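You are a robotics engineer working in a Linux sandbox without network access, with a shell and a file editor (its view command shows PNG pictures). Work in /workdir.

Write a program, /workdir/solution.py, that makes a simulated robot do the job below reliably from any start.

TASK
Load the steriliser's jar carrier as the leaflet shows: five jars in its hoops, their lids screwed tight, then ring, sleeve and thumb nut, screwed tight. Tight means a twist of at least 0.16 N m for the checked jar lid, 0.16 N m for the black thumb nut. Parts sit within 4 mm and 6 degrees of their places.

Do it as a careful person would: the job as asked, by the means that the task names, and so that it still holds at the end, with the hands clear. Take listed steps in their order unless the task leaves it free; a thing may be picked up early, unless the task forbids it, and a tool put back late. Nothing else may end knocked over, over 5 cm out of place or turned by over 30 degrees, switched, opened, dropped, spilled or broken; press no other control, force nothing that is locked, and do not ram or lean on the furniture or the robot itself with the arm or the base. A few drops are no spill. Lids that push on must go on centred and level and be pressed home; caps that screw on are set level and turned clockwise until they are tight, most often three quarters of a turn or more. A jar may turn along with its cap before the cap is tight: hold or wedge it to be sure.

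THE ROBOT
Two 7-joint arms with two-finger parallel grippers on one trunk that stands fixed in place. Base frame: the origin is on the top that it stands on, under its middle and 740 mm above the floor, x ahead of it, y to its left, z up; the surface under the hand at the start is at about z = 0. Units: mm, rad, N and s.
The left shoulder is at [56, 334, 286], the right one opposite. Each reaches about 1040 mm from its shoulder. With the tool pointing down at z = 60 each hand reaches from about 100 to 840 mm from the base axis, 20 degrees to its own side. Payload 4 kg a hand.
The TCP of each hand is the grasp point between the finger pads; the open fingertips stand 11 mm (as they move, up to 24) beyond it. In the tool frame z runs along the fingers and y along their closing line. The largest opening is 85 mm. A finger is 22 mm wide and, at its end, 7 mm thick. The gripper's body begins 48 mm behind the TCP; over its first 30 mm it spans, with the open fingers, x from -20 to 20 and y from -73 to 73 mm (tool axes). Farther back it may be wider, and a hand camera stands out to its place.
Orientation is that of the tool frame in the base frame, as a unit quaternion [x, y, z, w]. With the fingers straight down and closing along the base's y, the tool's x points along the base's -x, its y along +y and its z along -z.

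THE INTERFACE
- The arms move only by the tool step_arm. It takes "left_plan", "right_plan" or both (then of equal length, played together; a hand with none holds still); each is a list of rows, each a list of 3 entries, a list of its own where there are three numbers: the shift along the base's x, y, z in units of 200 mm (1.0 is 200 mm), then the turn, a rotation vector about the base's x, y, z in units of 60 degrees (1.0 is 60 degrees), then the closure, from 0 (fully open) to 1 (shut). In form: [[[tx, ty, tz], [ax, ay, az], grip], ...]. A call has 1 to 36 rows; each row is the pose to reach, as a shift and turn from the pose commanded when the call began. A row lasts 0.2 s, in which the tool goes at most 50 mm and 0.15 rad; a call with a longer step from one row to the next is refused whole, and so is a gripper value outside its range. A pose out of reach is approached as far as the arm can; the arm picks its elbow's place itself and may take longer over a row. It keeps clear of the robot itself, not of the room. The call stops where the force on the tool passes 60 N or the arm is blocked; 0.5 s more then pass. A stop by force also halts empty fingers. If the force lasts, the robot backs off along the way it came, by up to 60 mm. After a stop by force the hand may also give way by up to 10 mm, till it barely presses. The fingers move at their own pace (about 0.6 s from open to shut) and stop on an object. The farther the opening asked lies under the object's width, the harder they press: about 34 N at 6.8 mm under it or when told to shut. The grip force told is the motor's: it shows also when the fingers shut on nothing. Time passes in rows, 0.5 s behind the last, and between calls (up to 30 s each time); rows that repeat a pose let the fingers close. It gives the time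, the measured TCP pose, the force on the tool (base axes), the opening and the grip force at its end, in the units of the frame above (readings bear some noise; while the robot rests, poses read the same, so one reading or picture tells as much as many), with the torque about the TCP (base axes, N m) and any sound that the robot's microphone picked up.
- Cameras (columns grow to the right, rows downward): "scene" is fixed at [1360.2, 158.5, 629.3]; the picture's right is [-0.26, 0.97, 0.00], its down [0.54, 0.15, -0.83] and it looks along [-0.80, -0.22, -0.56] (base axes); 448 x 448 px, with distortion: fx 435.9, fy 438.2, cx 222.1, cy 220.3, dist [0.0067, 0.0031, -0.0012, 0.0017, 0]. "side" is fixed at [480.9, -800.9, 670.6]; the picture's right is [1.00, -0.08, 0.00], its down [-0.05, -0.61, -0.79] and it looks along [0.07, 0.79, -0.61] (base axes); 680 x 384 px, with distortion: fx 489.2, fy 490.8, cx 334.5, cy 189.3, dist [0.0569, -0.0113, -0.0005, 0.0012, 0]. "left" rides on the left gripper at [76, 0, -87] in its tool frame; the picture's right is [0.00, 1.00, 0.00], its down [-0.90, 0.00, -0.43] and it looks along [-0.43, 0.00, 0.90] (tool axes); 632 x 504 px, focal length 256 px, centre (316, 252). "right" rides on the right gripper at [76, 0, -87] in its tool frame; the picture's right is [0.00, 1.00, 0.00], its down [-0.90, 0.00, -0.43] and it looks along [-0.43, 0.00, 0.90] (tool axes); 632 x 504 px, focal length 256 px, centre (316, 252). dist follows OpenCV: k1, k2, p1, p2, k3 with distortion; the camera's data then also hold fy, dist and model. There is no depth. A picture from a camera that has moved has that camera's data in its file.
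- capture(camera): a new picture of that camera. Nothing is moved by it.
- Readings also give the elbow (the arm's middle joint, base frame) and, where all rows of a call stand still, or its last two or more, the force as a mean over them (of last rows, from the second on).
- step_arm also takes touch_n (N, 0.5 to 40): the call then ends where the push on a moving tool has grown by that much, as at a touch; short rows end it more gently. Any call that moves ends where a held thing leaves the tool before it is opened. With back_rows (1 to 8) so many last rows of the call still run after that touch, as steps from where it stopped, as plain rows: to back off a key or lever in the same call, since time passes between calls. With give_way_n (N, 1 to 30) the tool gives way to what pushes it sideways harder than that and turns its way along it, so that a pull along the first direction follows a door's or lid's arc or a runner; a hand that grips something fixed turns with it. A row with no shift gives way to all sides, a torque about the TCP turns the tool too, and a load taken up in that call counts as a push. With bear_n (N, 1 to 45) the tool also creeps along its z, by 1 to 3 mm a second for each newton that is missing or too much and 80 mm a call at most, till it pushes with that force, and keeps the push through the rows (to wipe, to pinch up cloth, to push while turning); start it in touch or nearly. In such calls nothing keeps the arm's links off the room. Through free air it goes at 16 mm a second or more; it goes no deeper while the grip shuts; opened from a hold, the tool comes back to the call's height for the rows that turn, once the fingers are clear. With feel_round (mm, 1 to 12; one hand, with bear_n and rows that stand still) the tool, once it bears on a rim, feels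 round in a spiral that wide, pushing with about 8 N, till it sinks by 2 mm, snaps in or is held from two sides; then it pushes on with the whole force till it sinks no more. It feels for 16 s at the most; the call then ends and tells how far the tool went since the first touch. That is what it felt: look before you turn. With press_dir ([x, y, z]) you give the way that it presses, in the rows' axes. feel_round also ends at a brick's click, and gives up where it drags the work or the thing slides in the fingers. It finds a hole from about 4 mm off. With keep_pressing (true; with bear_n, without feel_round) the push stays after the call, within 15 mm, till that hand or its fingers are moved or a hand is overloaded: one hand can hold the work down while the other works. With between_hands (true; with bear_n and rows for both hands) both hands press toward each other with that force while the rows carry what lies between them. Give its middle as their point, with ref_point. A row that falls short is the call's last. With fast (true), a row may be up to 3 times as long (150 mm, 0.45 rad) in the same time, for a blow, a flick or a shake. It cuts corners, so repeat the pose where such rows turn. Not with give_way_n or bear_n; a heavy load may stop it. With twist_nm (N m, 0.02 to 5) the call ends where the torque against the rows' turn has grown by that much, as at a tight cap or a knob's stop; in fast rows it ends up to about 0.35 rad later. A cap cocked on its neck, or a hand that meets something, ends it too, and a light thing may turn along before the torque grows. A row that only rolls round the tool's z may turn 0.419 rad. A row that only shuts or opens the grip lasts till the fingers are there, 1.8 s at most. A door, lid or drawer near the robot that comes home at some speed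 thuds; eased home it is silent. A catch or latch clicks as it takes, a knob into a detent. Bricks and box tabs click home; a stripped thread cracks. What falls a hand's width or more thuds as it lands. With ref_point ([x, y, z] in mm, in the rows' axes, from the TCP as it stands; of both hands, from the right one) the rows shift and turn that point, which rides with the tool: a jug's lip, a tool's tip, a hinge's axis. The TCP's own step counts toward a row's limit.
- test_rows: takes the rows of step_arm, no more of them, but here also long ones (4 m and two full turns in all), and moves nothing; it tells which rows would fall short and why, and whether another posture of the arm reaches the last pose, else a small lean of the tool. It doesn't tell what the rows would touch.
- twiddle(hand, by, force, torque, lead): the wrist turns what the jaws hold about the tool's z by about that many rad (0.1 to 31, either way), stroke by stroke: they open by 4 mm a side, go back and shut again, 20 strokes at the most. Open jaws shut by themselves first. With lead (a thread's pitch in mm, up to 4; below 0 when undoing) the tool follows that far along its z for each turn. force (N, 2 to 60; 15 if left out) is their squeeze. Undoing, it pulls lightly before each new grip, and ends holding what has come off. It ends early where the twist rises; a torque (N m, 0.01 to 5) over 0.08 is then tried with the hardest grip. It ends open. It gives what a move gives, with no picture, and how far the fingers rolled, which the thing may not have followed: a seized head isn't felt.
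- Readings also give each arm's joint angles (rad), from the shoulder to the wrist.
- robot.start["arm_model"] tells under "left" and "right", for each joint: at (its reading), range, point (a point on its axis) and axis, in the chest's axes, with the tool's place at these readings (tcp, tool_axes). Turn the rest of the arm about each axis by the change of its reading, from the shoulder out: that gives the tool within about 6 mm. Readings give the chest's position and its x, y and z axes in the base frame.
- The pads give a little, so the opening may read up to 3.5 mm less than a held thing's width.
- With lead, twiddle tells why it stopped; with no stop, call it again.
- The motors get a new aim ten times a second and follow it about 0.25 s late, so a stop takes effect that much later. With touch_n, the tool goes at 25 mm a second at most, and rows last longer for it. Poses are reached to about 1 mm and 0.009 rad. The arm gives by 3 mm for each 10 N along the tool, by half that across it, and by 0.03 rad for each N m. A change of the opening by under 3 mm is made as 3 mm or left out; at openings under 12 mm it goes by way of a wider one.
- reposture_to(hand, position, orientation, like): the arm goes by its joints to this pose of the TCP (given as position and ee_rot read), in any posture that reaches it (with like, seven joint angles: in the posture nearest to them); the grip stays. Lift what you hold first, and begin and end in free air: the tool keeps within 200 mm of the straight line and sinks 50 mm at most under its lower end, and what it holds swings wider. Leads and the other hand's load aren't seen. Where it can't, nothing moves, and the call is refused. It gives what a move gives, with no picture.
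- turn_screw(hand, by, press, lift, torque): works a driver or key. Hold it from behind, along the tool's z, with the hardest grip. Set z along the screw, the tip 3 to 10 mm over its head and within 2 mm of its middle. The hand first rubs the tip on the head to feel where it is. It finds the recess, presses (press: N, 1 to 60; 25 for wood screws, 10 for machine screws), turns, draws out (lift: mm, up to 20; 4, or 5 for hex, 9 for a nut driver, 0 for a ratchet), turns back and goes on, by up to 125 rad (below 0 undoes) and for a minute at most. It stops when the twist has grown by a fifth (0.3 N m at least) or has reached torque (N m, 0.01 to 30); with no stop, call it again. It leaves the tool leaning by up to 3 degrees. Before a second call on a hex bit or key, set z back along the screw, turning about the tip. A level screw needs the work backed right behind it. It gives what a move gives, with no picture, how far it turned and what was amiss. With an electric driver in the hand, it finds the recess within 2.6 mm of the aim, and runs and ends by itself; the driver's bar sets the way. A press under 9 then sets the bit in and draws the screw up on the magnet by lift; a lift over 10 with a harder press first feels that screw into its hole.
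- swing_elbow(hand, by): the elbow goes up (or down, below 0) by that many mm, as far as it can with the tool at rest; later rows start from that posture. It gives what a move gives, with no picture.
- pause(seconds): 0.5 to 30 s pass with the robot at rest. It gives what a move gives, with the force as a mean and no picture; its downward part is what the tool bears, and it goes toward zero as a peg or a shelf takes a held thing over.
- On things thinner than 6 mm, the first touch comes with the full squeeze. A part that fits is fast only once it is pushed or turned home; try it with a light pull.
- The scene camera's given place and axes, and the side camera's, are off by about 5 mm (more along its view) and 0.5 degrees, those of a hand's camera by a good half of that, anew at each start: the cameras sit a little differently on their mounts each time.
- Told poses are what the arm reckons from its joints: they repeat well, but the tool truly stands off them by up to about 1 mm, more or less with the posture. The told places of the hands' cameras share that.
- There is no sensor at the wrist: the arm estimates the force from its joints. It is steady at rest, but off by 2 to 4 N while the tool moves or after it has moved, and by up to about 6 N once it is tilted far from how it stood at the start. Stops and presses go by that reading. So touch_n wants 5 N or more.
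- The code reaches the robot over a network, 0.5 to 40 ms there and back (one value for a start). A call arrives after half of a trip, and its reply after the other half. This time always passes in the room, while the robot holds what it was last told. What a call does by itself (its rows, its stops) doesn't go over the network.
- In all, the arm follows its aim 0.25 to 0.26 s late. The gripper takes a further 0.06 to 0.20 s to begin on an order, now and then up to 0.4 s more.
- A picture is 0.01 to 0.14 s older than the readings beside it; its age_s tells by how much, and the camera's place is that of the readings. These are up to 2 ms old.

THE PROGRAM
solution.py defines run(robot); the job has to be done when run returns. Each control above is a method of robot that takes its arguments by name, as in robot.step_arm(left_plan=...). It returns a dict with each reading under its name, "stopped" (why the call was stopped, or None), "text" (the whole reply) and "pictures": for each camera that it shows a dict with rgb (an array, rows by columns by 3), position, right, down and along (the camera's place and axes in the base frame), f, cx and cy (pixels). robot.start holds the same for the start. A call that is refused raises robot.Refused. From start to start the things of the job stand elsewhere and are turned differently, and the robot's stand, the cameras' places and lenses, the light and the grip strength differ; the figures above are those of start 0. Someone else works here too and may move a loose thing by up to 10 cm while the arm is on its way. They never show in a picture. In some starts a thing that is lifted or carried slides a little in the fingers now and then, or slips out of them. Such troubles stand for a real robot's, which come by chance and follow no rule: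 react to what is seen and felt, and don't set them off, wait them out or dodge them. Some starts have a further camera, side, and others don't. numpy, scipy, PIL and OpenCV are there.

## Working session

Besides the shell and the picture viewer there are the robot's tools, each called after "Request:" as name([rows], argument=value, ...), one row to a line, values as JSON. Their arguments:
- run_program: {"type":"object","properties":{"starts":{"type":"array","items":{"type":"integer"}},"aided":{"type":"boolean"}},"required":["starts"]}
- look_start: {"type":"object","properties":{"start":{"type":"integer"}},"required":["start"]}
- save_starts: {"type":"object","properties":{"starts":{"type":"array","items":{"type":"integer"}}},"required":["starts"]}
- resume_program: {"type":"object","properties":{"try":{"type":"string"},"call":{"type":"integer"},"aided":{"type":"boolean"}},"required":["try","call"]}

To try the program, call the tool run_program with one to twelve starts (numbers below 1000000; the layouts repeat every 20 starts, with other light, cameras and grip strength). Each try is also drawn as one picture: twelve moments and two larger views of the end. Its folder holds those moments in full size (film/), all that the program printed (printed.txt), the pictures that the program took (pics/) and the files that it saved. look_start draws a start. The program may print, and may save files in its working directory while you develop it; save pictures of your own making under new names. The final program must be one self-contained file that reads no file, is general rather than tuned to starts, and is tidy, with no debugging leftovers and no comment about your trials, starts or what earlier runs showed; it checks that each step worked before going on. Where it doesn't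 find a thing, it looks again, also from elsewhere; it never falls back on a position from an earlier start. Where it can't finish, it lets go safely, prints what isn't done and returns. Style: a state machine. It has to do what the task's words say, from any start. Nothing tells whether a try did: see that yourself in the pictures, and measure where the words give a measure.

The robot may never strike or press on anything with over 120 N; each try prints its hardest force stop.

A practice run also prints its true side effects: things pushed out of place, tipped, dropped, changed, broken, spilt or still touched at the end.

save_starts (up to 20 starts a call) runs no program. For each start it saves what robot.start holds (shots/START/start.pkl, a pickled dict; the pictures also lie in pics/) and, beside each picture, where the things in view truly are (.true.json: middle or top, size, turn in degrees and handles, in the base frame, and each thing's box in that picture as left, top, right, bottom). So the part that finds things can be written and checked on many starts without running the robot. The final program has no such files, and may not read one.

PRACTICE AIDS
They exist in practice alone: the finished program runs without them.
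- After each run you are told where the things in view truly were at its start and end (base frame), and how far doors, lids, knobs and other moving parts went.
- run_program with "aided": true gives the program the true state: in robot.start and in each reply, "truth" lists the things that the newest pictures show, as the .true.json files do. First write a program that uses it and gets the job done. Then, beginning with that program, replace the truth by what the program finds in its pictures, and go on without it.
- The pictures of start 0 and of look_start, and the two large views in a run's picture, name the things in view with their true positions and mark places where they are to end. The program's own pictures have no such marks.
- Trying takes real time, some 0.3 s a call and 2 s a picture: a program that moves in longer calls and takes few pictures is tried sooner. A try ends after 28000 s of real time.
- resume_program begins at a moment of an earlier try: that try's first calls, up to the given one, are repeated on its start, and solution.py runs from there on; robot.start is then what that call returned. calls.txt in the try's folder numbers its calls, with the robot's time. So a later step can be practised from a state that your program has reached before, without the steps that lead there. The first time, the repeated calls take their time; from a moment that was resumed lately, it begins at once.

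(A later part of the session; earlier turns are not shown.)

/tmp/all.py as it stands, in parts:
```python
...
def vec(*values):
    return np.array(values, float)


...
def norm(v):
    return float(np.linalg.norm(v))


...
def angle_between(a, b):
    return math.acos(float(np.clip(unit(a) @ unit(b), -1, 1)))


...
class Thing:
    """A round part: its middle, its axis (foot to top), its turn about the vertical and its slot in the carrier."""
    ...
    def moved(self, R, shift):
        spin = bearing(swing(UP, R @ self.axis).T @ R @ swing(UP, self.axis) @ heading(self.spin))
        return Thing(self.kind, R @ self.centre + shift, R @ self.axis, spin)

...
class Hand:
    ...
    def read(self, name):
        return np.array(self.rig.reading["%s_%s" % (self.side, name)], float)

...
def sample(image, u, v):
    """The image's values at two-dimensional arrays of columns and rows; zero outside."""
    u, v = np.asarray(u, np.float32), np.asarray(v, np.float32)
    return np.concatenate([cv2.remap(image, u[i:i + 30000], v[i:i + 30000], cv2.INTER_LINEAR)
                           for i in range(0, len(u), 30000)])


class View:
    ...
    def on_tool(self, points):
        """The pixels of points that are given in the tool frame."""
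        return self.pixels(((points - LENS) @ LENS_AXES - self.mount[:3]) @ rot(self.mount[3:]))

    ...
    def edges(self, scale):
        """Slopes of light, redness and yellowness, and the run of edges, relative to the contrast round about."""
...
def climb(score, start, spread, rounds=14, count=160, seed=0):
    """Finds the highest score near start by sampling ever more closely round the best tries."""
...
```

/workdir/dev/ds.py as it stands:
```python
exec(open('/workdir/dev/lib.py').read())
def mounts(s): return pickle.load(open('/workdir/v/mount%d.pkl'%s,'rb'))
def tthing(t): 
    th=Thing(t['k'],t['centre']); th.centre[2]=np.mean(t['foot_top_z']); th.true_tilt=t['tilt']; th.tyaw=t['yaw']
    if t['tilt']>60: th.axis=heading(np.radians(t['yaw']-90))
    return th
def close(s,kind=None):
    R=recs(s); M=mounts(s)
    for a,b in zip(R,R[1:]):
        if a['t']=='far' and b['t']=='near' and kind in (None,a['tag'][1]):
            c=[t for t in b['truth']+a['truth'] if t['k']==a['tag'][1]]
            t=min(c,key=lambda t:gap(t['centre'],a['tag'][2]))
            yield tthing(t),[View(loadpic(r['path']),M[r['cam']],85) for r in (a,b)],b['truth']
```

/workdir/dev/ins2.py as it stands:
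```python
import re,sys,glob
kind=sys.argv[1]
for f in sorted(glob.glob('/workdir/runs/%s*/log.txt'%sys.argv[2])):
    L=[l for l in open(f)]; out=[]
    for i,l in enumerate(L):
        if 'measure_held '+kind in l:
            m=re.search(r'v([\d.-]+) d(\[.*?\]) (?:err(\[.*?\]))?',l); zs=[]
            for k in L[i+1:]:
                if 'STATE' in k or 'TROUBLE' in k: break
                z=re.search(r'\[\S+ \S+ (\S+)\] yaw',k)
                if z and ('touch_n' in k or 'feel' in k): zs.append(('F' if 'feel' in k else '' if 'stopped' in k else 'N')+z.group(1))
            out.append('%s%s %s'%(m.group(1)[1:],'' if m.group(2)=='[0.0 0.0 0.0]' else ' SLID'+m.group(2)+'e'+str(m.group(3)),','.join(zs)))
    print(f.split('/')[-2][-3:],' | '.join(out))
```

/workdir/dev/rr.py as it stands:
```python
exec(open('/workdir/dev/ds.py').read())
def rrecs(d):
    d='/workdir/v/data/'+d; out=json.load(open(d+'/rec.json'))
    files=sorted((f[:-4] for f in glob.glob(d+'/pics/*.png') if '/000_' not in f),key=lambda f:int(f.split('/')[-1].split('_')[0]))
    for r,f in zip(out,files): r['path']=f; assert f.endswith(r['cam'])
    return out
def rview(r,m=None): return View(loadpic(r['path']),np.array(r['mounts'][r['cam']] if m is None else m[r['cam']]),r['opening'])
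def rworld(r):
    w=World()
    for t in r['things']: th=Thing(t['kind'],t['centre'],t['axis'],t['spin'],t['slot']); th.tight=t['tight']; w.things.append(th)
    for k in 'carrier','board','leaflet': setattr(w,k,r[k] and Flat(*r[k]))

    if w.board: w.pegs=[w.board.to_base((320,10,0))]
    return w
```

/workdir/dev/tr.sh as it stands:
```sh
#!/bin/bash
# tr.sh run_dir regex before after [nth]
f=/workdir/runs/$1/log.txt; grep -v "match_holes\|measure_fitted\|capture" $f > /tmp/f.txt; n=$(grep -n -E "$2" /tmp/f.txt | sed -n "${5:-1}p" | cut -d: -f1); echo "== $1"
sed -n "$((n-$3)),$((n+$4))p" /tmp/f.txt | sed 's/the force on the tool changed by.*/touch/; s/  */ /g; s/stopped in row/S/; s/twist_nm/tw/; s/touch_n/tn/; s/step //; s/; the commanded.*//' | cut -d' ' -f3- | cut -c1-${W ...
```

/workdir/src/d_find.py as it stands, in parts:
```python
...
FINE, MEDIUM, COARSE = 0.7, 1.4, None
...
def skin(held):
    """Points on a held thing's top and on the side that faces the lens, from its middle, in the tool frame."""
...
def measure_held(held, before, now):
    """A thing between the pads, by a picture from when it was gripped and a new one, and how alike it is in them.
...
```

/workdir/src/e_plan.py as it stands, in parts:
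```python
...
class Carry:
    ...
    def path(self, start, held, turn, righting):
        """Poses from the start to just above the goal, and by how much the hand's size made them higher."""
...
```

```bash
cd /workdir; sed -n 596,616p runs/029_start84/log.txt | grep -v "match_holes\|measure_fit" | sed 's/the force on the tool changed by.*/touch/; s/  */ /g' | cut -c1-150; cat > dev/hd2.py <<'E'
exec(open('/workdir/dev/rr.py').read())
np.set_printoptions(precision=1,suppress=True,linewidth=200)
def T_(c): return Thing(c['kind'],c['centre'],c['axis'],c['spin'])
def cases(pat):
    for d in sorted(os.path.basename(d) for d in glob.glob('/workdir/v/data/0*') if pat in d):
        R=rrecs(d); ref=None
        for i,r in enumerate(R):
            if r['state']=='fetch' and r.get('held'): ref=r
            if r['state']=='insert' and r.get('held') and R[i-1]['state']!='insert':
                held=T_(ref['held']); out=[]
                for x in ref,r:
                    Rm=np.array(x['R']); c=held.moved(Rm,np.array(x['pose'])); T=[t for t in x['truth'] if t['k']==held.kind]
                    t=min(T,key=lambda t:norm(vec(*t['centre'])-c.centre)) if T else None
                    out.append((None,None) if t is None else ((vec(*t['centre'][:2],np.mean(t['foot_top_z']))-c.centre)@Rm,t['tilt']))
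                yield d,i,held,ref,r,out
if __name__=='__main__':
    tiles=[]
    for d,i,held,ref,r,((e0,t0),(e1,t1)) in cases(sys.argv[1]):
        a,b=rview(ref),rview(r); f,v=measure_held(held,a,b); m=f.centre-held.centre
        if e1 is None or e0 is None: continue
        if norm(m)>0 or norm(e1-e0)>2.2 or v<0.35 or t1>3:
            print(d[-2:],i,held.kind,'at grip',e0,t0,'slide',e1-e0,t1,'meas',m,'%.0f deg v%.2f'%(np.degrees(angle_between(f.axis,held.axis)),v))
            tiles.append(np.vstack([cv2.resize(x.rgb[200:420,200:432].astype(np.uint8),None,fx=1.3,fy=1.3) for x in (a,b)]))
    cv2.imwrite('/workdir/v/a.png',np.hstack(tiles[:6])[...,::-1])
E
python3 dev/hd2.py 029
```

```text
 856 #295 step l t474 [679.8 307.5 77.6] yaw -105 tilt 0.1 Fz 2.0 Tz -0.28 w 66.4 0.1 
 857 #296 capture 67
 857 search_parts lid at (680.3, 308.0, 5.2), tilted 0 deg v0.53 err[0.3 0.0 -0.2] tilt0
 858 #297 step l t475 [680.7 308.0 48.4] yaw -105 tilt 0.3 Fz 1.4 Tz -0.04 w 66.4 0.1 
 859 #298 step l t477 [680.6 307.9 22.0] yaw -105 tilt 0.3 Fz 2.2 Tz -0.08 w 66.4 0.1 touch_n=10 
 862 #299 step l t479 [680.5 307.8 22.5] yaw -105 tilt 0.1 Fz 0.5 Tz -0.12 w 52.5 27.5 twist_nm=2 
 863 #300 capture 68
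 863 STATE carry 
 870 #301 step l t483 [493.3 48.5 121.0] yaw -105 tilt 0.1 Fz 0.0 Tz -0.17 w 52.5 27.7 
 870 STATE insert 
 871 #302 capture 69
 871 measure_held lid at (493.1, 46.1, 100.2), tilted 4 deg v0.55 d[-2.6 0.4 3.6] err[0.1 -2.9 -3.8] tilt7
 872 #303 step l t484 [494.3 53.1 122.0] yaw -105 tilt 4.3 Fz -1.4 Tz -0.05 w 52.5 27.5 
 877 #304 step l t485 [494.5 52.4 104.9] yaw -105 tilt 4.3 Fz 1.0 Tz 0.05 w 52.5 27.5 touch_n=6 stopped in row 5 (left hand): touch
 880 #305 step l t486 [494.5 52.5 104.8] yaw -105 tilt 4.3 Fz 0.6 Tz 0.06 w 63.2 0.2 twist_nm=2 
80 17 jar at grip [0.3 1.2 0. ] 0 slide [ 0.1 -0.5 -0.7] 0 meas [0. 0. 0.] 0 deg v0.30
80 23 jar at grip [ 0.   0.9 -0. ] 0 slide [ 0.5 -0.9  6.2] 1 meas [ 0.5 -0.2  5.7] 1 deg v0.37
81 52 jar at grip [-0.7 -0.1 -0. ] 0 slide [-0.1 -0.1  0.2] 0 meas [0. 0. 0.] 0 deg v0.33
82 103 nut at grip [-0.5 -0.2  0. ] 0 slide [ 0.5  0.5 -0. ] 0 meas [0. 0. 0.] 0 deg v0.31
83 17 jar at grip [-1.  -0.2 -0. ] 0 slide [-0.4  0.1  0.1] 0 meas [0. 0. 0.] 0 deg v0.31
83 125 nut at grip [-0.5 -0.  -0. ] 0 slide [ 0.5 -0.2  0.1] 0 meas [0. 0. 0.] 0 deg v0.21
84 17 jar at grip [-0.7 -0.1 -0. ] 0 slide [ 0.1 -0.   0.1] 0 meas [0. 0. 0.] 0 deg v0.33
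84 29 jar at grip [-1.5 -0.2  0. ] 0 slide [-0.1  0.2  1.2] 0 meas [-0.1 -0.1  0.9] 1 deg v0.44
84 69 lid at grip [-0.1 -0.5 -0.2] 0 slide [ 0.3  0.1 -0. ] 7 meas [-2.6  0.4  3.6] 4 deg v0.55
85 125 nut at grip [ 0.6 -0.5  0. ] 0 slide [ 0.5  0.7 -0.2] 0 meas [0. 0. 0.] 0 deg v0.25
86 95 ring at grip [-0.5 -0.6  0. ] 0 slide [-0.9 -0.6 -0.2] 0 meas [-0.7  0.2  0. ] 0 deg v0.67
86 107 nut at grip [ 0.  -0.2 -0. ] 0 slide [ 0.1  0.3 -0.2] 0 meas [0. 0. 0.] 0 deg v0.29
87 115 nut at grip [-0.1  0.2 -0. ] 0 slide [ 0.5  0.7 -0.7] 0 meas [0. 0. 0.] 0 deg v0.29
88 17 jar at grip [-0.6 -0.3 -0. ] 0 slide [ 0.3 -0.4 -0.2] 0 meas [0. 0. 0.] 0 deg v0.33
88 129 nut at grip [-0.   0.5  0. ] 0 slide [ 0.1 -0.9  0.1] 0 meas [0. 0. 0.] 0 deg v0.21
89 42 jar at grip [-0.3  0.  -0. ] 0 slide [ 0.3  0.1 -0.1] 0 meas [0. 0. 0.] 0 deg v0.27
90 17 jar at grip [-0.4  0.2  0. ] 0 slide [ 0.2 -0.5 -0.2] 0 meas [0. 0. 0.] 0 deg v0.34
91 17 jar at grip [-1.7 -0.5  0. ] 0 slide [0.2 1.3 0.1] 0 meas [0. 0. 0.] 0 deg v0.29
```

View /workdir/v/a.png

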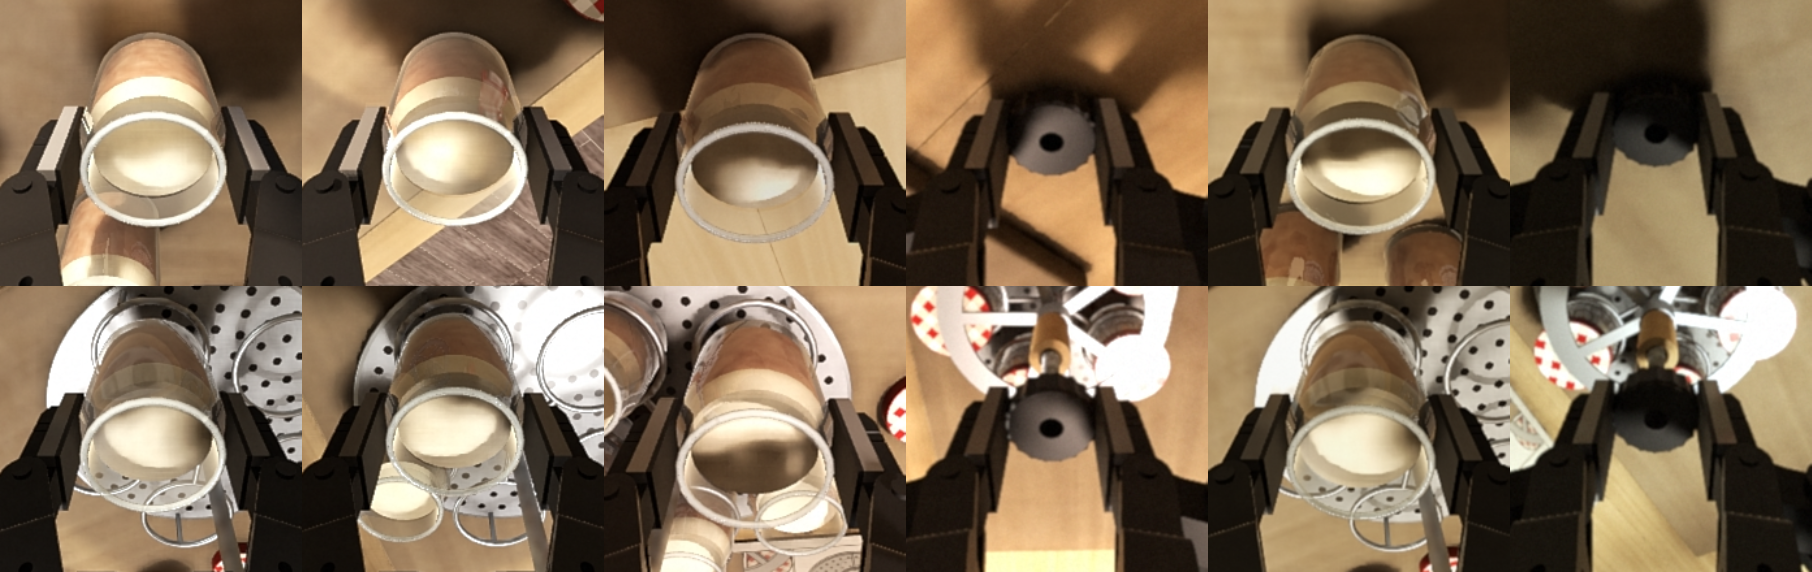

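```bash
cd /workdir; cat > /tmp/a.py <<'E'
exec(open('/workdir/dev/hd2.py').read().split("if __name__=='__main__':\n    tiles")[0])
for d,i,held,ref,r,_ in cases('029_start84'):
    if i!=69: continue
    a,b=rview(ref),rview(r); points=skin(held)
    def looks(view,tries,scale):
        places=held.centre+tries[:,None,:3]+np.einsum('nij,mj->nmi',Rotation.from_rotvec(tries[:,3:]).as_matrix(),points)
        u,v=np.moveaxis(view.on_tool(places),-1,0)
        return np.dstack([sample(m,u,v) for m in view.edges(scale)])*sample(view.clear,u,v)[...,None]
    def like(t,scale=FINE):
        A,B=looks(a,np.zeros((1,6)),scale),looks(b,t,scale); return (A*B).sum((1,2))/np.sqrt((A*A).sum()*(B*B).sum((1,2)))
    print('v0',like(np.zeros((1,6))))
    for ang in range(-10,14,2):
        x,v=climb(lambda t:like(np.column_stack([t,0*t[:,0],np.full(len(t),np.radians(ang)),0*t[:,0]])),(0,0,0),(2,.4,2),10,64); print(ang,x,round(v,3))
    x,v=climb(like,np.zeros(6),(2,.4,2,.03,.08,.03),20,120); print(x[:3],np.degrees(x[3:]),v)
    cv2.imwrite('/workdir/v/a.png',np.hstack([cv2.resize(x.rgb[230:400,220:412].astype(np.uint8),None,fx=3,fy=3,interpolation=cv2.INTER_CUBIC) for x in (a,b)])[...,::-1])
E
python3 /tmp/a.py
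```

```text
v0 [0.3]
-10 [-6.3  0.1  9.3] 0.324
-8 [-5.7  0.4  8.2] 0.339
-6 [-4.6  0.   6.2] 0.324
-4 [-3.5  0.4  4.7] 0.327
-2 [-3.4  0.2  5.1] 0.397
0 [-2.5  0.3  3.9] 0.432
2 [-3.3  0.4  4.5] 0.509
4 [-2.3  0.4  3.2] 0.572
6 [-1.   0.2  1.6] 0.606
8 [ 0.6  0.  -0.4] 0.6
10 [ 2.2 -0.1 -2.4] 0.562
12 [ 2.8  0.1 -2.9] 0.458
[-0.2  0.1  0.5] [ 0.2  7.2 -0.4] 0.6121808290481567
```

View /workdir/v/a.png

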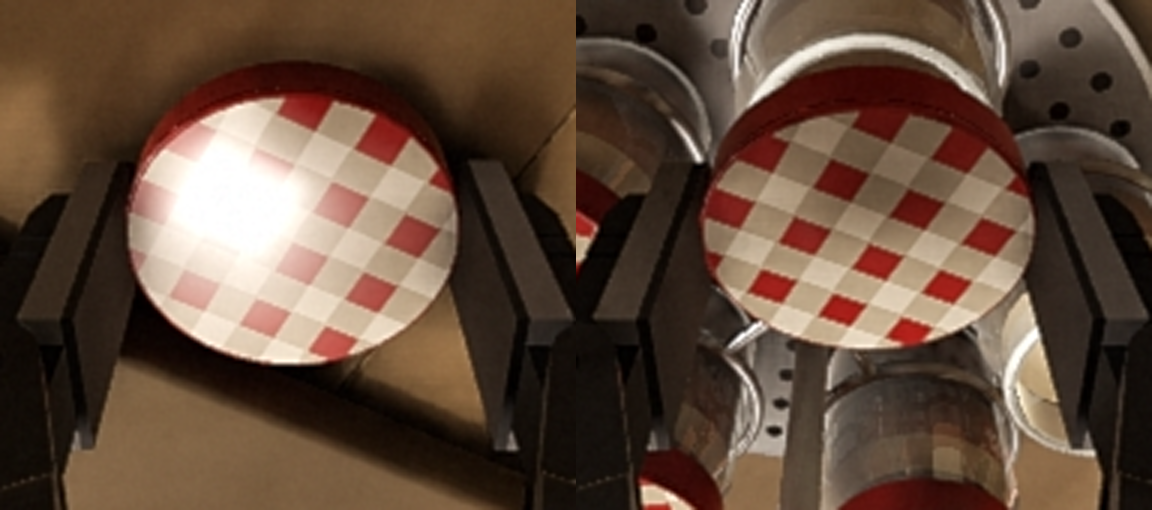

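```bash
cd /workdir; for s in 85 88; do W=120 dev/tr.sh 029_start$s TROUBLE 6 0; done; W=120 dev/tr.sh 029_start83 TROUBLE 4 0; for s in 85 88; do grep -A70 TROUBLE runs/029_start$s/log.txt | grep "search_parts jar" | head -1 | cut -c1-250; done; for k in nut sleeve ring jar; do echo $k; python3 dev/ins2.py $k 029 | tr '\n' ';' | sed 's/  */ /g'; echo; done
```

```text
== 029_start85
search_parts jar at (252.3, -161.2, 45.0), tilted 0 deg v0.60 err[-0.7 0.8 0.0] tilt0
#62 r t157 [253.2 -160.7 124.6] yaw 0 tilt 0.1 Fz 1.1 Tz 0.07 w 74.9 0.1 
search_parts jar at (242.9, -167.6, 45.0), tilted 0 deg v0.13 err[10.9 7.4 0.0] tilt0
#64 r t158 [242.5 -167.7 95.4] yaw 0 tilt 0.1 Fz -0.6 Tz -0.02 w 74.9 0.1 
#65 r t159 [242.6 -167.8 70.2] yaw 0 tilt 0.2 Fz 2.8 Tz 0.01 w 74.9 0.0 tn=10 
#66 r t161 [242.6 -167.8 70.2] yaw 0 tilt 0.2 Fz 2.7 Tz 0.01 w 46.1 0.1 tw=2 
TROUBLE fetch the right fingers did not close on the jar 
== 029_start88
search_parts jar at (526.7, -232.2, 45.0), tilted 0 deg v0.63 err[0.7 0.8 0.0] tilt0
#60 r t153 [526.4 -231.9 125.4] yaw -105 tilt 0.2 Fz -1.0 Tz -0.07 w 75.2 0.0 
search_parts jar at (524.7, -232.4, 45.0), tilted 0 deg v0.37 err[18.7 -1.4 0.0] tilt0
#62 r t154 [524.3 -232.2 95.5] yaw -105 tilt 0.1 Fz 0.1 Tz 0.12 w 75.2 0.1 
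#63 r t156 [524.2 -232.1 69.8] yaw -105 tilt 0.2 Fz 0.0 Tz 0.04 w 75.2 0.0 tn=10 
#64 r t157 [524.2 -232.1 69.9] yaw -105 tilt 0.2 Fz 0.1 Tz 0.05 w 46.0 0.1 tw=2 
TROUBLE fetch the right fingers did not close on the jar 
== 029_start83
#594 repo l t987 [809.0 177.5 124.5] yaw -165 tilt 30.0 Fz 1.3 Tz 0.12 w 49.6 0.0 
search_parts nut at (856.0, 235.4, 8.5), tilted 0 deg v0.53 err[-1.0 0.4 0.0] tilt0
#596 l t988 [823.3 227.9 77.0] yaw -165 tilt 30.0 Fz 1.2 Tz -0.03 w 49.6 0.1 
search_parts nut at (855.9, 235.5, 8.5), tilted 0 deg v0.03 err[-78.1 7.5 0.0] tilt0
TROUBLE fetch the nut is no longer where it was 
nut
t80 ;t81 ;t82 .31 186.7;t83 .21 186.5;t84 ;t85 .25 186.7;t86 .29 186.6;t87 .29 186.6;t88 .21 197.9,F186.5,186.5;t89 .37 186.9;t90 ;t91 .39 186.9;
sleeve
t80 ;t81 ;t82 .55 215.1,F155.7,155.7;t83 .54 156.2;t84 ;t85 .48 155.9;t86 .66 155.6;t87 .62 156.1;t88 .49 187.9,F153.1,152.3;t89 .52 156.5;t90 ;t91 .71 156.9;
ring
t80 ;t81 ;t82 .53 125.9;t83 .47 125.8;t84 ;t85 .55 125.8;t86 .67 SLID[-0.7 0.2 0.0]e[-0.2 -1.5 -0.2] 125.7;t87 .62 125.8;t88 .58 125.7;t89 .63 125.8;t90 ;t91 .63 125.8;
jar
t80 .30 77.7 | .37 SLID[0.5 -0.2 5.7]e[-0.1 0.1 0.5] 84.6 | .47 77.6 | .35 78.3;t81 .40 78.4 | .37 78.1 | .40 78.0 | .45 77.6 | .33 77.9;t82 .40 78.3 | .48 78.0 | .45 77.8 | .46 78.0 | .36 78.9;t83 .31 78.6 | .41 78.2 | .44 77.8 | .47 78.5 | .42 78.5;t84 .33 78.4 | .41 78.1 | .44 SLID[-0.1 -0.1 0.9]e[1.2 0.9 0.3] 79.5 | .49 78.3 | .46 78.6;t85 .51 78.0 | .62 78.3 | .51 78.2 | .47 78.2 | .41 78.3;t86 .40 77.6 | .44 78.6 | .50 78.4 | .44 78.4 | .44 78.7;t87 .40 77.8 | .38 77.9 | .49 78.4 | .44 77.8 | .48 78.0;t88 .33 78.1 | .50 77.8 | .57 78.0 | .55 77.4 | .60 77.5;t89 .59 78.2 | .46 79.2 | .27 78.8 | .44 78.9 | .47 78.6;t90 .34 77.8 | .36 78.5 | .41 78.6 | .41 78.1 | .49 78.4;t91 .29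 78.1 | .57 77.7 | .57 77.4 | .61 77.5 | .61 78.1;
```

```bash
cd /workdir; ls; wc -l src/*.py; cat src/f_job.py | sed -n 1,420p
```

```text
dev
pics
runs
shots
solution.py
src
start0
v
   162 src/a_geom.py
   559 src/b_world.py
   198 src/c_view.py
   520 src/d_find.py
   357 src/e_plan.py
   502 src/f_job.py
  2298 total


# ---------------------------------------------------------------- the job, as a state machine

# Places over the table from which each hand's camera looks round: x, y, and its heading and pitch in degrees.
LOOKOUTS = {"right": [(430, -330, 180, 8), (590, -260, 40, 10), (470, -90, 100, 0)],
            "left": [(430, 260, 170, 8), (620, 260, -40, 12), (560, 90, -90, 0)]}
LOOKOUT_HEIGHT, INSPECTION_HEIGHT = 320.0, 215.0
# How far above its seat a part may seem to stop and yet be in its place: at once, and after feeling round.
LEEWAY = {"jar": (13, 13), "lid": (1.3, 3.5), "ring": (13, 13), "sleeve": (13, 13), "nut": (4.5, 7)}
LID_TWIST, NUT_TWIST = 0.18, 0.25
MOST_TROUBLES, MOST_SEARCHES, MOST_TRANSFERS = 30, 4, 70


class Job:
    """Each state is a method that does one step, checks it and returns the next state."""

    def __init__(self, robot):
        self.world = World()
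        self.rig = Rig(robot, self.world)
        self.planner = Planner(self.rig)
        self.hand = self.rig.hands[1]
        self.inspector = self.transfer = self.gripped = self.clamp = self.thing = self.doubt = None
        self.calibrated = self.shifted = False
        self.troubles = self.searches = self.transfers = 0
        self.random = np.random.default_rng(0)

    def run(self):
        state = self.start
        while state is not None:
            try:
                state = state()
            except Exception as trouble:
                print("%s: %s" % (state.__name__, trouble))
                self.troubles += 1
                self.planner.vary()
                state = self.recover if self.troubles < MOST_TROUBLES else self.leave

    # ------------------------------------------------------------ moves that several states share

    def use(self, hand):
        hand.other.park()
        self.hand = hand

    def views_of(self, place, height):
        """Two pictures of a place from above, taken side by side."""
        hand, options = self.hand, []
        out = np.cross(at_height(place, 0) - at_height(hand.chain.shoulder, 0), UP)
        for pitch in 0, 0.3, -0.4, 0.6, 0.85:
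            for yaw in np.radians(np.arange(0, 360, 20)):
                R = rot(unit(out) * pitch) @ tool(yaw)
                middle = at_height(place, 0) + R[:, 2] * height / R[2, 2] - 25 * R[:, 0]
                poses = sorted(((middle + side * R[:, 1], R) for side in (-42, 42)),
                               key=lambda pose: norm(pose[0] - hand.pose[0]))
                if room(self.world, poses, hand.opening).min() > 12:
                    options.append((hand.posture_for(poses)[1] + self.planner.variety * self.random.random(), poses))
            cost, poses = min(options, key=lambda option: option[0], default=(math.inf, None))
            if cost < math.inf:
                hand.go(poses)
                first = hand.look()
                hand.line(*poses[1])
                return [first, hand.look()]
        raise Trouble("the %s hand cannot get a view of (%.0f, %.0f)" % (hand.side, *place[:2]))

    def hover_over(self, thing, opening, low, sweep):
        """Brings the empty hand above a fitted part, from where it can go down to low and turn by sweep."""
        hand, top = self.hand, thing.top[2] + fingertip(opening) + 12
        skip = [t for t in self.world.fitted() if t.slot == thing.slot and gap(t.centre, thing.centre) < 10]
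        skip += ["carrier"] * (ENTRIES[thing.kind] == POST_TOP)
        options = []
        for hand in hand, hand.other:
            for yaw in np.radians(np.arange(0, 360, 10)):
                poses = [(at_height(thing.centre, z), tool(yaw + turn))
                         for z, turn in ((top, 0), (low, 0), (low, sweep / 2), (low, sweep))]
                free = room(self.world, poses, opening, skip).min()
                if free > 2:
                    options.append((hand.posture_for(poses)[1] + 0.4 * max(12 - free, 0), poses))
            cost, poses = min(options, key=lambda option: option[0], default=(math.inf, None))
            if cost < math.inf:
                self.use(hand)
                hand.set_opening(opening)
                hand.go(poses)
                return
        raise Trouble("no hand can reach the fitted %s" % thing.kind)

    def take_hold(self, thing, sweep):
        """Grips a fitted part from above so that it can be turned by sweep."""
        low = thing.foot[2] + GRIPS[thing.kind][0] - GRIPS[thing.kind][1] + fingertip(thing.grip_width)
        self.hover_over(thing, thing.grip_width + 12, low, sweep)
        self.hand.reach((at_height(thing.centre, low), self.hand.aim[1]))
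        self.hand.grip(thing)

    def is_down(self, thing, opening, allowed):
        """Feels with the fingertips whether the top of a screwed part is as low as it should be."""
        hand, down = self.hand, SCREWED_DOWN[thing.kind] + thing.height + fingertip(opening)
        above = at_height(thing.centre, down + SEATS[thing.kind] - SCREWED_DOWN[thing.kind] + 7)
        hand.line(above, twist_nm=2)
        hand.set_opening(opening)
        touched = hand.line(at_height(above, down - 6), pace=3, touch_n=6)
        height = hand.pose[0][2] - down
        hand.line(above, twist_nm=2)
        if not touched or height < -1.3:
            raise Trouble("the fingertips do not find the %s" % thing.kind)
        return height < allowed

    # ------------------------------------------------------------ finding things

    def start(self):
        for hand in self.rig.hands:
            hand.line(at_height(hand.pose[0], max(hand.pose[0][2], LOOKOUT_HEIGHT)))
        return self.survey

    def survey(self):
        """Looks over the whole table with both hands' cameras and finds everything anew."""
        world, views = self.world, []
        if self.doubt is not None:
            views += self.views_of(self.doubt, INSPECTION_HEIGHT + 25)
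        for hand in self.hand, self.hand.other:
            self.use(hand)
            for x, y, yaw, pitch in LOOKOUTS[hand.side]:
                shift = self.random.uniform(-1, 1, 3) * min(self.searches + self.troubles, 2)
                pose = (vec(x + 30 * shift[0], y + 30 * shift[1], LOOKOUT_HEIGHT),
                        tool(math.radians(yaw + 15 * shift[2]), math.radians(pitch)))
                if hand.posture_for([pose])[0] is not None:
                    hand.go([pose])
                    views.append(hand.look())
        locate_carrier(world, views)
        if self.calibrated:
            views += self.look_into_carrier()
        else:
            self.calibrate(views)
        find_parts(world, views)
        self.doubt = None
        self.searches += 1
        return self.choose

    def calibrate(self, views):
        """Corrects both cameras' mounts on the carrier's plate, and finds the board and the leaflet."""
        world = self.world
        own = {hand: [view for view in views if view.mount is hand.mount] for hand in self.rig.hands}
        find_furniture(world, views)
        for hand in self.hand, self.hand.other:
            self.use(hand)
            out = bearing(world.carrier.centre - hand.chain.shoulder)
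            for turn, back in (60, 20), (180, -10), (300, 50):
                yaw = out + math.radians(turn)
                pose = at_height(world.carrier.centre - back * heading(yaw), INSPECTION_HEIGHT), tool(yaw)
                if room(world, [pose], hand.opening)[0] > 12 and hand.posture_for([pose])[0] is not None:
                    hand.go([pose])
                    own[hand].append(hand.look())
            track_carrier(world, own[hand][-2:])
            world.move_carrier(calibrate(own[hand], world.carrier))
        find_furniture(world, views)
        self.calibrated = True

    def look_into_carrier(self):
        """Measures the carrier and all that is in it with the working hand's camera."""
        self.inspector = None
        views = self.views_of(self.world.carrier.centre, INSPECTION_HEIGHT)
        track_carrier(self.world, views)
        read_carrier(self.world, views)
        self.inspector = self.hand
        return views

    def inspect(self):
        self.look_into_carrier()
        return self.choose

    # ------------------------------------------------------------ what comes next

    def choose(self):
        world = self.world
        for thing in world.fitted():
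            self.thing, step = thing, None
            if thing.kind == "lid" and not thing.screwed:
                step = self.screw_lid
            elif thing.kind == "lid" and not thing.tight and not world.free_slots("lid"):
                step = self.hold_jar
            elif thing.kind == "ring" and abs(world.ring_turn(thing)) > 0.045 and not world.of("sleeve", True):
                step = self.turn_ring
            elif thing.kind == "nut" and not thing.tight:
                step = self.screw_nut
            if step is not None:
                return step if self.inspector else self.inspect
        kind = next((kind for kind in COUNTS if world.free_slots(kind)), None)
        if kind is None:
            return self.leave if self.inspector else self.inspect
        if len(world.things) < sum(COUNTS.values()) and self.searches < 2:
            return self.survey
        self.transfer = self.planner.plan(world.of(kind, False))
        if self.transfer is None:
            return self.survey if self.searches < MOST_SEARCHES else self.leave
        self.use(self.transfer.hand)
        if self.transfer.goal.fitted and self.inspector is not self.hand:
            return self.inspect
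        self.transfers += 1
        return self.fetch if self.transfers < MOST_TRANSFERS else self.leave

    # ------------------------------------------------------------ taking, carrying and setting down

    def fetch(self):
        """Looks at the part from close by, and takes it."""
        world, hand, transfer = self.world, self.hand, self.transfer
        thing = self.thing = transfer.thing
        others, views = [t for t in world.things if t is not thing], []
        hand.set_opening(GRIPS[thing.kind][2])
        hand.travel(transfer.posture)
        for pose in looking_poses(transfer.pose, transfer.side):
            if views:
                hand.line(*pose)
            views.append(hand.look())
            found = search_parts(world, thing.kind, views, 1, others, thing.centre, 14)
            if not found or not plain_in(views[-1], found[0], others):
                world.things.remove(thing)
                raise Trouble("the %s is no longer where it was" % thing.kind)
        found = found[0]
        if found.look == "lying sleeve" and found.axis @ thing.axis < 0:
            found.axis = -found.axis
        R = swing(thing.axis, found.axis) @ transfer.pose[1]
        as_planned = angle_between(thing.axis, found.axis) < (0.07 if transfer.goal.fitted else 0.5)
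        thing.adopt(found)
        pose = grasp_pose(world, thing, R) if as_planned else None
        if pose is None or Carry(hand, thing, transfer.goal).onward(pose, thing.held_from(pose)) is None:
            self.planner.vary()
            return self.choose
        hand.line(pose[0] - 26 * R[:, 2], R)
        hand.reach(pose)
        hand.grip(thing)
        hand.take(thing)
        self.gripped = hand.held, hand.look() if transfer.goal.fitted else None
        return self.carry

    def carry(self):
        self.carry_to(self.transfer.goal)
        return self.insert if self.transfer.goal.fitted else self.set_down

    def carry_to(self, goal, clearance=CLEARANCE):
        hand = self.hand
        path = Carry(hand, hand.load, goal, clearance).onward(hand.aim, hand.held)
        if path is None:
            raise Trouble("there is no way to carry the %s" % goal.kind)
        hand.trace(path)

    def check_load(self, view):
        """Measures how the part lies in the fingers now."""
        hand = self.hand
        hand.held, value = measure_held(*self.gripped, view)
        carried = hand.carried
        if value < 0.15 or not hand.grips(carried):
            raise Trouble("the %s is not seen in the fingers" % carried.kind)
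        if carried.kind == "ring":
            carried.spin = spokes_turn(carried, [(view, view.clear)])
            hand.held = carried.held_from(hand.pose)
        return carried

    def carrier_is_there(self, view):
        """Whether the carrier still stands under the held part; if it is seen to have moved, it is found anew."""
        world, hand, before = self.world, self.hand, self.world.carrier
        if carrier_shows(world, [view], [hand.carried]):
            return True
        hand.line(hand.aim[0] + UP * 60)
        views = [hand.look()]
        locate_carrier(world, views, [hand.carried])
        track_carrier(world, views, [hand.carried])
        if gap(world.carrier.centre, before.centre) > 3 or abs(world.carrier.yaw - before.yaw) > 0.04:
            return False
        world.move_carrier(before)
        return True

    def lower_to(self, z, leeways):
        """Lowers the held part until it rests, feels round if that is on a rim, and tells whether it got down."""
        hand = self.hand
        for feeling, leeway in zip((False, True), leeways):
            if feeling:
                hand.line(dwell=2, bear_n=8, feel_round=4)
            if not hand.line(at_height(hand.aim[0], min(z, hand.aim[0][2]) - 9), pace=5, touch_n=6):
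                return False
            if hand.pose[0][2] < z + leeway:
                return hand.pose[0][2] > z - 7
        return False

    def set_down(self):
        """Lowers the part until the table or the board bears it, and lets go."""
        hand, thing = self.hand, self.hand.load
        drop = hand.carried.shell()[:, 2].min() - self.world.floor(hand.carried.centre)
        hand.line(hand.aim[0] - UP * (drop + 12), pace=4, touch_n=6)
        thing.adopt(hand.carried)
        if not thing.lying:
            thing.adopt(Thing(thing.kind, at_height(thing.centre, self.world.floor(thing.centre) + thing.height / 2),
                              UP, thing.spin))
        hand.let_go()
        return self.choose

    def insert(self):
        """Sets the part in its hoop, on its jar or on the post."""
        hand, thing, goal, view = self.hand, self.hand.load, self.transfer.goal, self.hand.look()
        carried = self.check_load(view)
        if not self.carrier_is_there(view):
            self.transfer.goal = self.world.seat(thing.kind, goal.slot)
            return self.carry
        if carried.tilt > 0.12:
            raise Trouble("the %s has tilted in the fingers" % thing.kind)
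        R = swing(carried.axis, UP) @ hand.pose[1]
        if thing.kind == "ring":
            R = rot(-self.world.ring_turn(carried) * UP) @ R
        p = goal.centre - R @ hand.held.centre
        above = at_height(p, max(hand.aim[0][2], p[2] + ENTRIES[thing.kind] + 7 - goal.foot[2]))
        hand.line(above, R)
        if not self.lower_to(p[2], LEEWAY[thing.kind]):
            hand.line(at_height(hand.aim[0], above[2]), twist_nm=2)
            raise Trouble("the %s does not go down in its place" % thing.kind)
        thing.adopt(goal)
        thing.slot, hand.load, self.searches = goal.slot, None, 1
        if thing.kind in SCREWED_DOWN and norm(hand.held.centre - self.gripped[0].centre) < 2:
            return self.screw_lid if thing.kind == "lid" else self.screw_nut
        hand.let_go()
        return self.inspect

    # ------------------------------------------------------------ screwing

    def screw_lid(self):
        """Turns the lid down in strokes, with a light push, until the jar turns along."""
        lid = self.thing
        if not self.hand.grips(lid):
            self.take_hold(lid, -STROKE)
        hand = self.hand
        yaw, level = bearing(-hand.aim[1][:, 0]), SEATS["lid"] + 2 + fingertip(lid.grip_width)
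        for stroke in range(4):
            z = level - min(0.9 * stroke, SEATS["lid"] - SCREWED_DOWN["lid"])
            if stroke or abs(hand.pose[0][2] - z) > 3:
                hand.set_opening(lid.grip_width + 8)
                hand.line(at_height(lid.centre, z), tool(bearing(-hand.aim[1][:, 0])), twist_nm=2)
                hand.line(R=tool(yaw), turn=0.4)
                hand.grip(lid)
            hand.line(at_height(lid.centre, z - 3), twist_nm=2)
            hand.line(at_height(lid.centre, z - 3.9), tool(yaw - STROKE), twist_nm=0.6)
        hand.set_opening(lid.grip_width + 8)
        lid.screwed = self.is_down(lid, 32, 1.7)
        if not lid.screwed:
            return self.back_off
        lid.centre[2] = SCREWED_DOWN["lid"] + lid.height / 2
        return self.inspect

    def back_off(self):
        """Turns a lid or the nut that has not gone down backwards a little, so that its thread can take anew."""
        thing = self.thing
        self.take_hold(thing, STROKE)
        self.hand.line(R=rot(STROKE * UP) @ self.hand.aim[1], twist_nm=1)
        self.hand.let_go()
        self.transfers += 4
        return self.inspect if self.transfers < MOST_TRANSFERS else self.leave

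    def hold_jar(self):
        """Measures a lid with one hand's camera, and takes hold of its jar from the side with the other hand."""
        lid = self.thing
        clamp = self.clamp = self.planner.clamp(lid)
        if clamp is None:
            return self.shift_carrier
        self.use(clamp.holder)
        for self.hand, posture in zip((clamp.holder, clamp.turner), clamp.postures):
            self.hand.set_opening(CLAMP_OPENING)
            self.hand.travel(posture)
        views = [self.hand.look()]
        self.hand.line(*looking_poses(clamp.turning(lid), clamp.side)[1])
        found, value = measure_fitted(self.world, lid, views + [self.hand.look()])
        if value < 0.35 or gap(found.centre, lid.centre) > 7:
            raise Trouble("a lid is no longer where it was")
        jar = self.world.in_slot("jar", lid.slot)
        lid.centre[:2] = jar.centre[:2] = found.centre[:2]
        clamp.holder.line(*clamp.holding(lid, RETREAT - 8))
        clamp.holder.reach(clamp.holding(lid))
        clamp.holder.grip(jar)
        return self.tighten_lid

    def shift_carrier(self):
        """Draws the carrier a little by its post, once at most, where there is no room for the hands at a jar."""
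        world = self.world
        place = None if self.shifted else self.planner.roomier_place(self.thing)
        if place is None:
            raise Trouble("the hands cannot get at a jar and its lid together")
        self.take_hold(Thing("post", at_height(world.carrier.centre, POST_TOP - SIZES["post"][1] / 2)), 0)
        self.shifted = True
        self.hand.line(at_height(place, self.hand.aim[0][2]), pace=4, twist_nm=2)
        world.move_carrier(Flat(*self.hand.pose[0][:2], world.carrier.yaw))
        self.hand.let_go()
        return self.inspect

    def tighten_lid(self):
        """Turns the lid of the held jar in short strokes, until it has stood firm through several in a row."""
        lid, clamp, firm = self.thing, self.clamp, 0
        holder, turner = clamp.holder, clamp.turner
        turner.line(*clamp.turning(lid, 0, 22))
        turner.reach(clamp.turning(lid))
        for _ in range(int(1.3 / clamp.sweep) + 2):
            turner.line(*clamp.turning(lid, clamp.sweep), twist_nm=0.5)
            turner.grip(lid)
            stroke = [clamp.turning(lid, angle) for angle in np.arange(-clamp.sweep, clamp.sweep, 0.05)[::-1]]
            stopped = turner.trace(stroke, twist_nm=0.5)
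            twist = turner.twist_about(lid.centre) - holder.twist_about(lid.centre)
            turner.set_opening(CLAMP_OPENING - 3)
            twist -= turner.twist_about(lid.centre) - holder.twist_about(lid.centre)
            firm = firm + 1 if stopped or twist / 2 > LID_TWIST else 0
            if firm >= max(2, 0.29 / clamp.sweep):
                lid.tight = True
                break
        else:
            lid.screwed = False
            raise Trouble("a lid does not get tight")
        turner.let_go(CLAMP_RETREAT)
        holder.set_opening(CLAMP_OPENING)
        holder.let_go()
        return self.choose if any(not lid.tight for lid in self.world.of("lid")) else self.inspect

    def turn_ring(self):
        """Turns the ring on the post until its spokes point at the lids."""
        ring = self.thing
        turn = -self.world.ring_turn(ring)
        self.take_hold(ring, turn)
        self.hand.line(R=rot(turn * UP) @ self.hand.aim[1], turn=0.05, twist_nm=1)
        self.hand.let_go()
```

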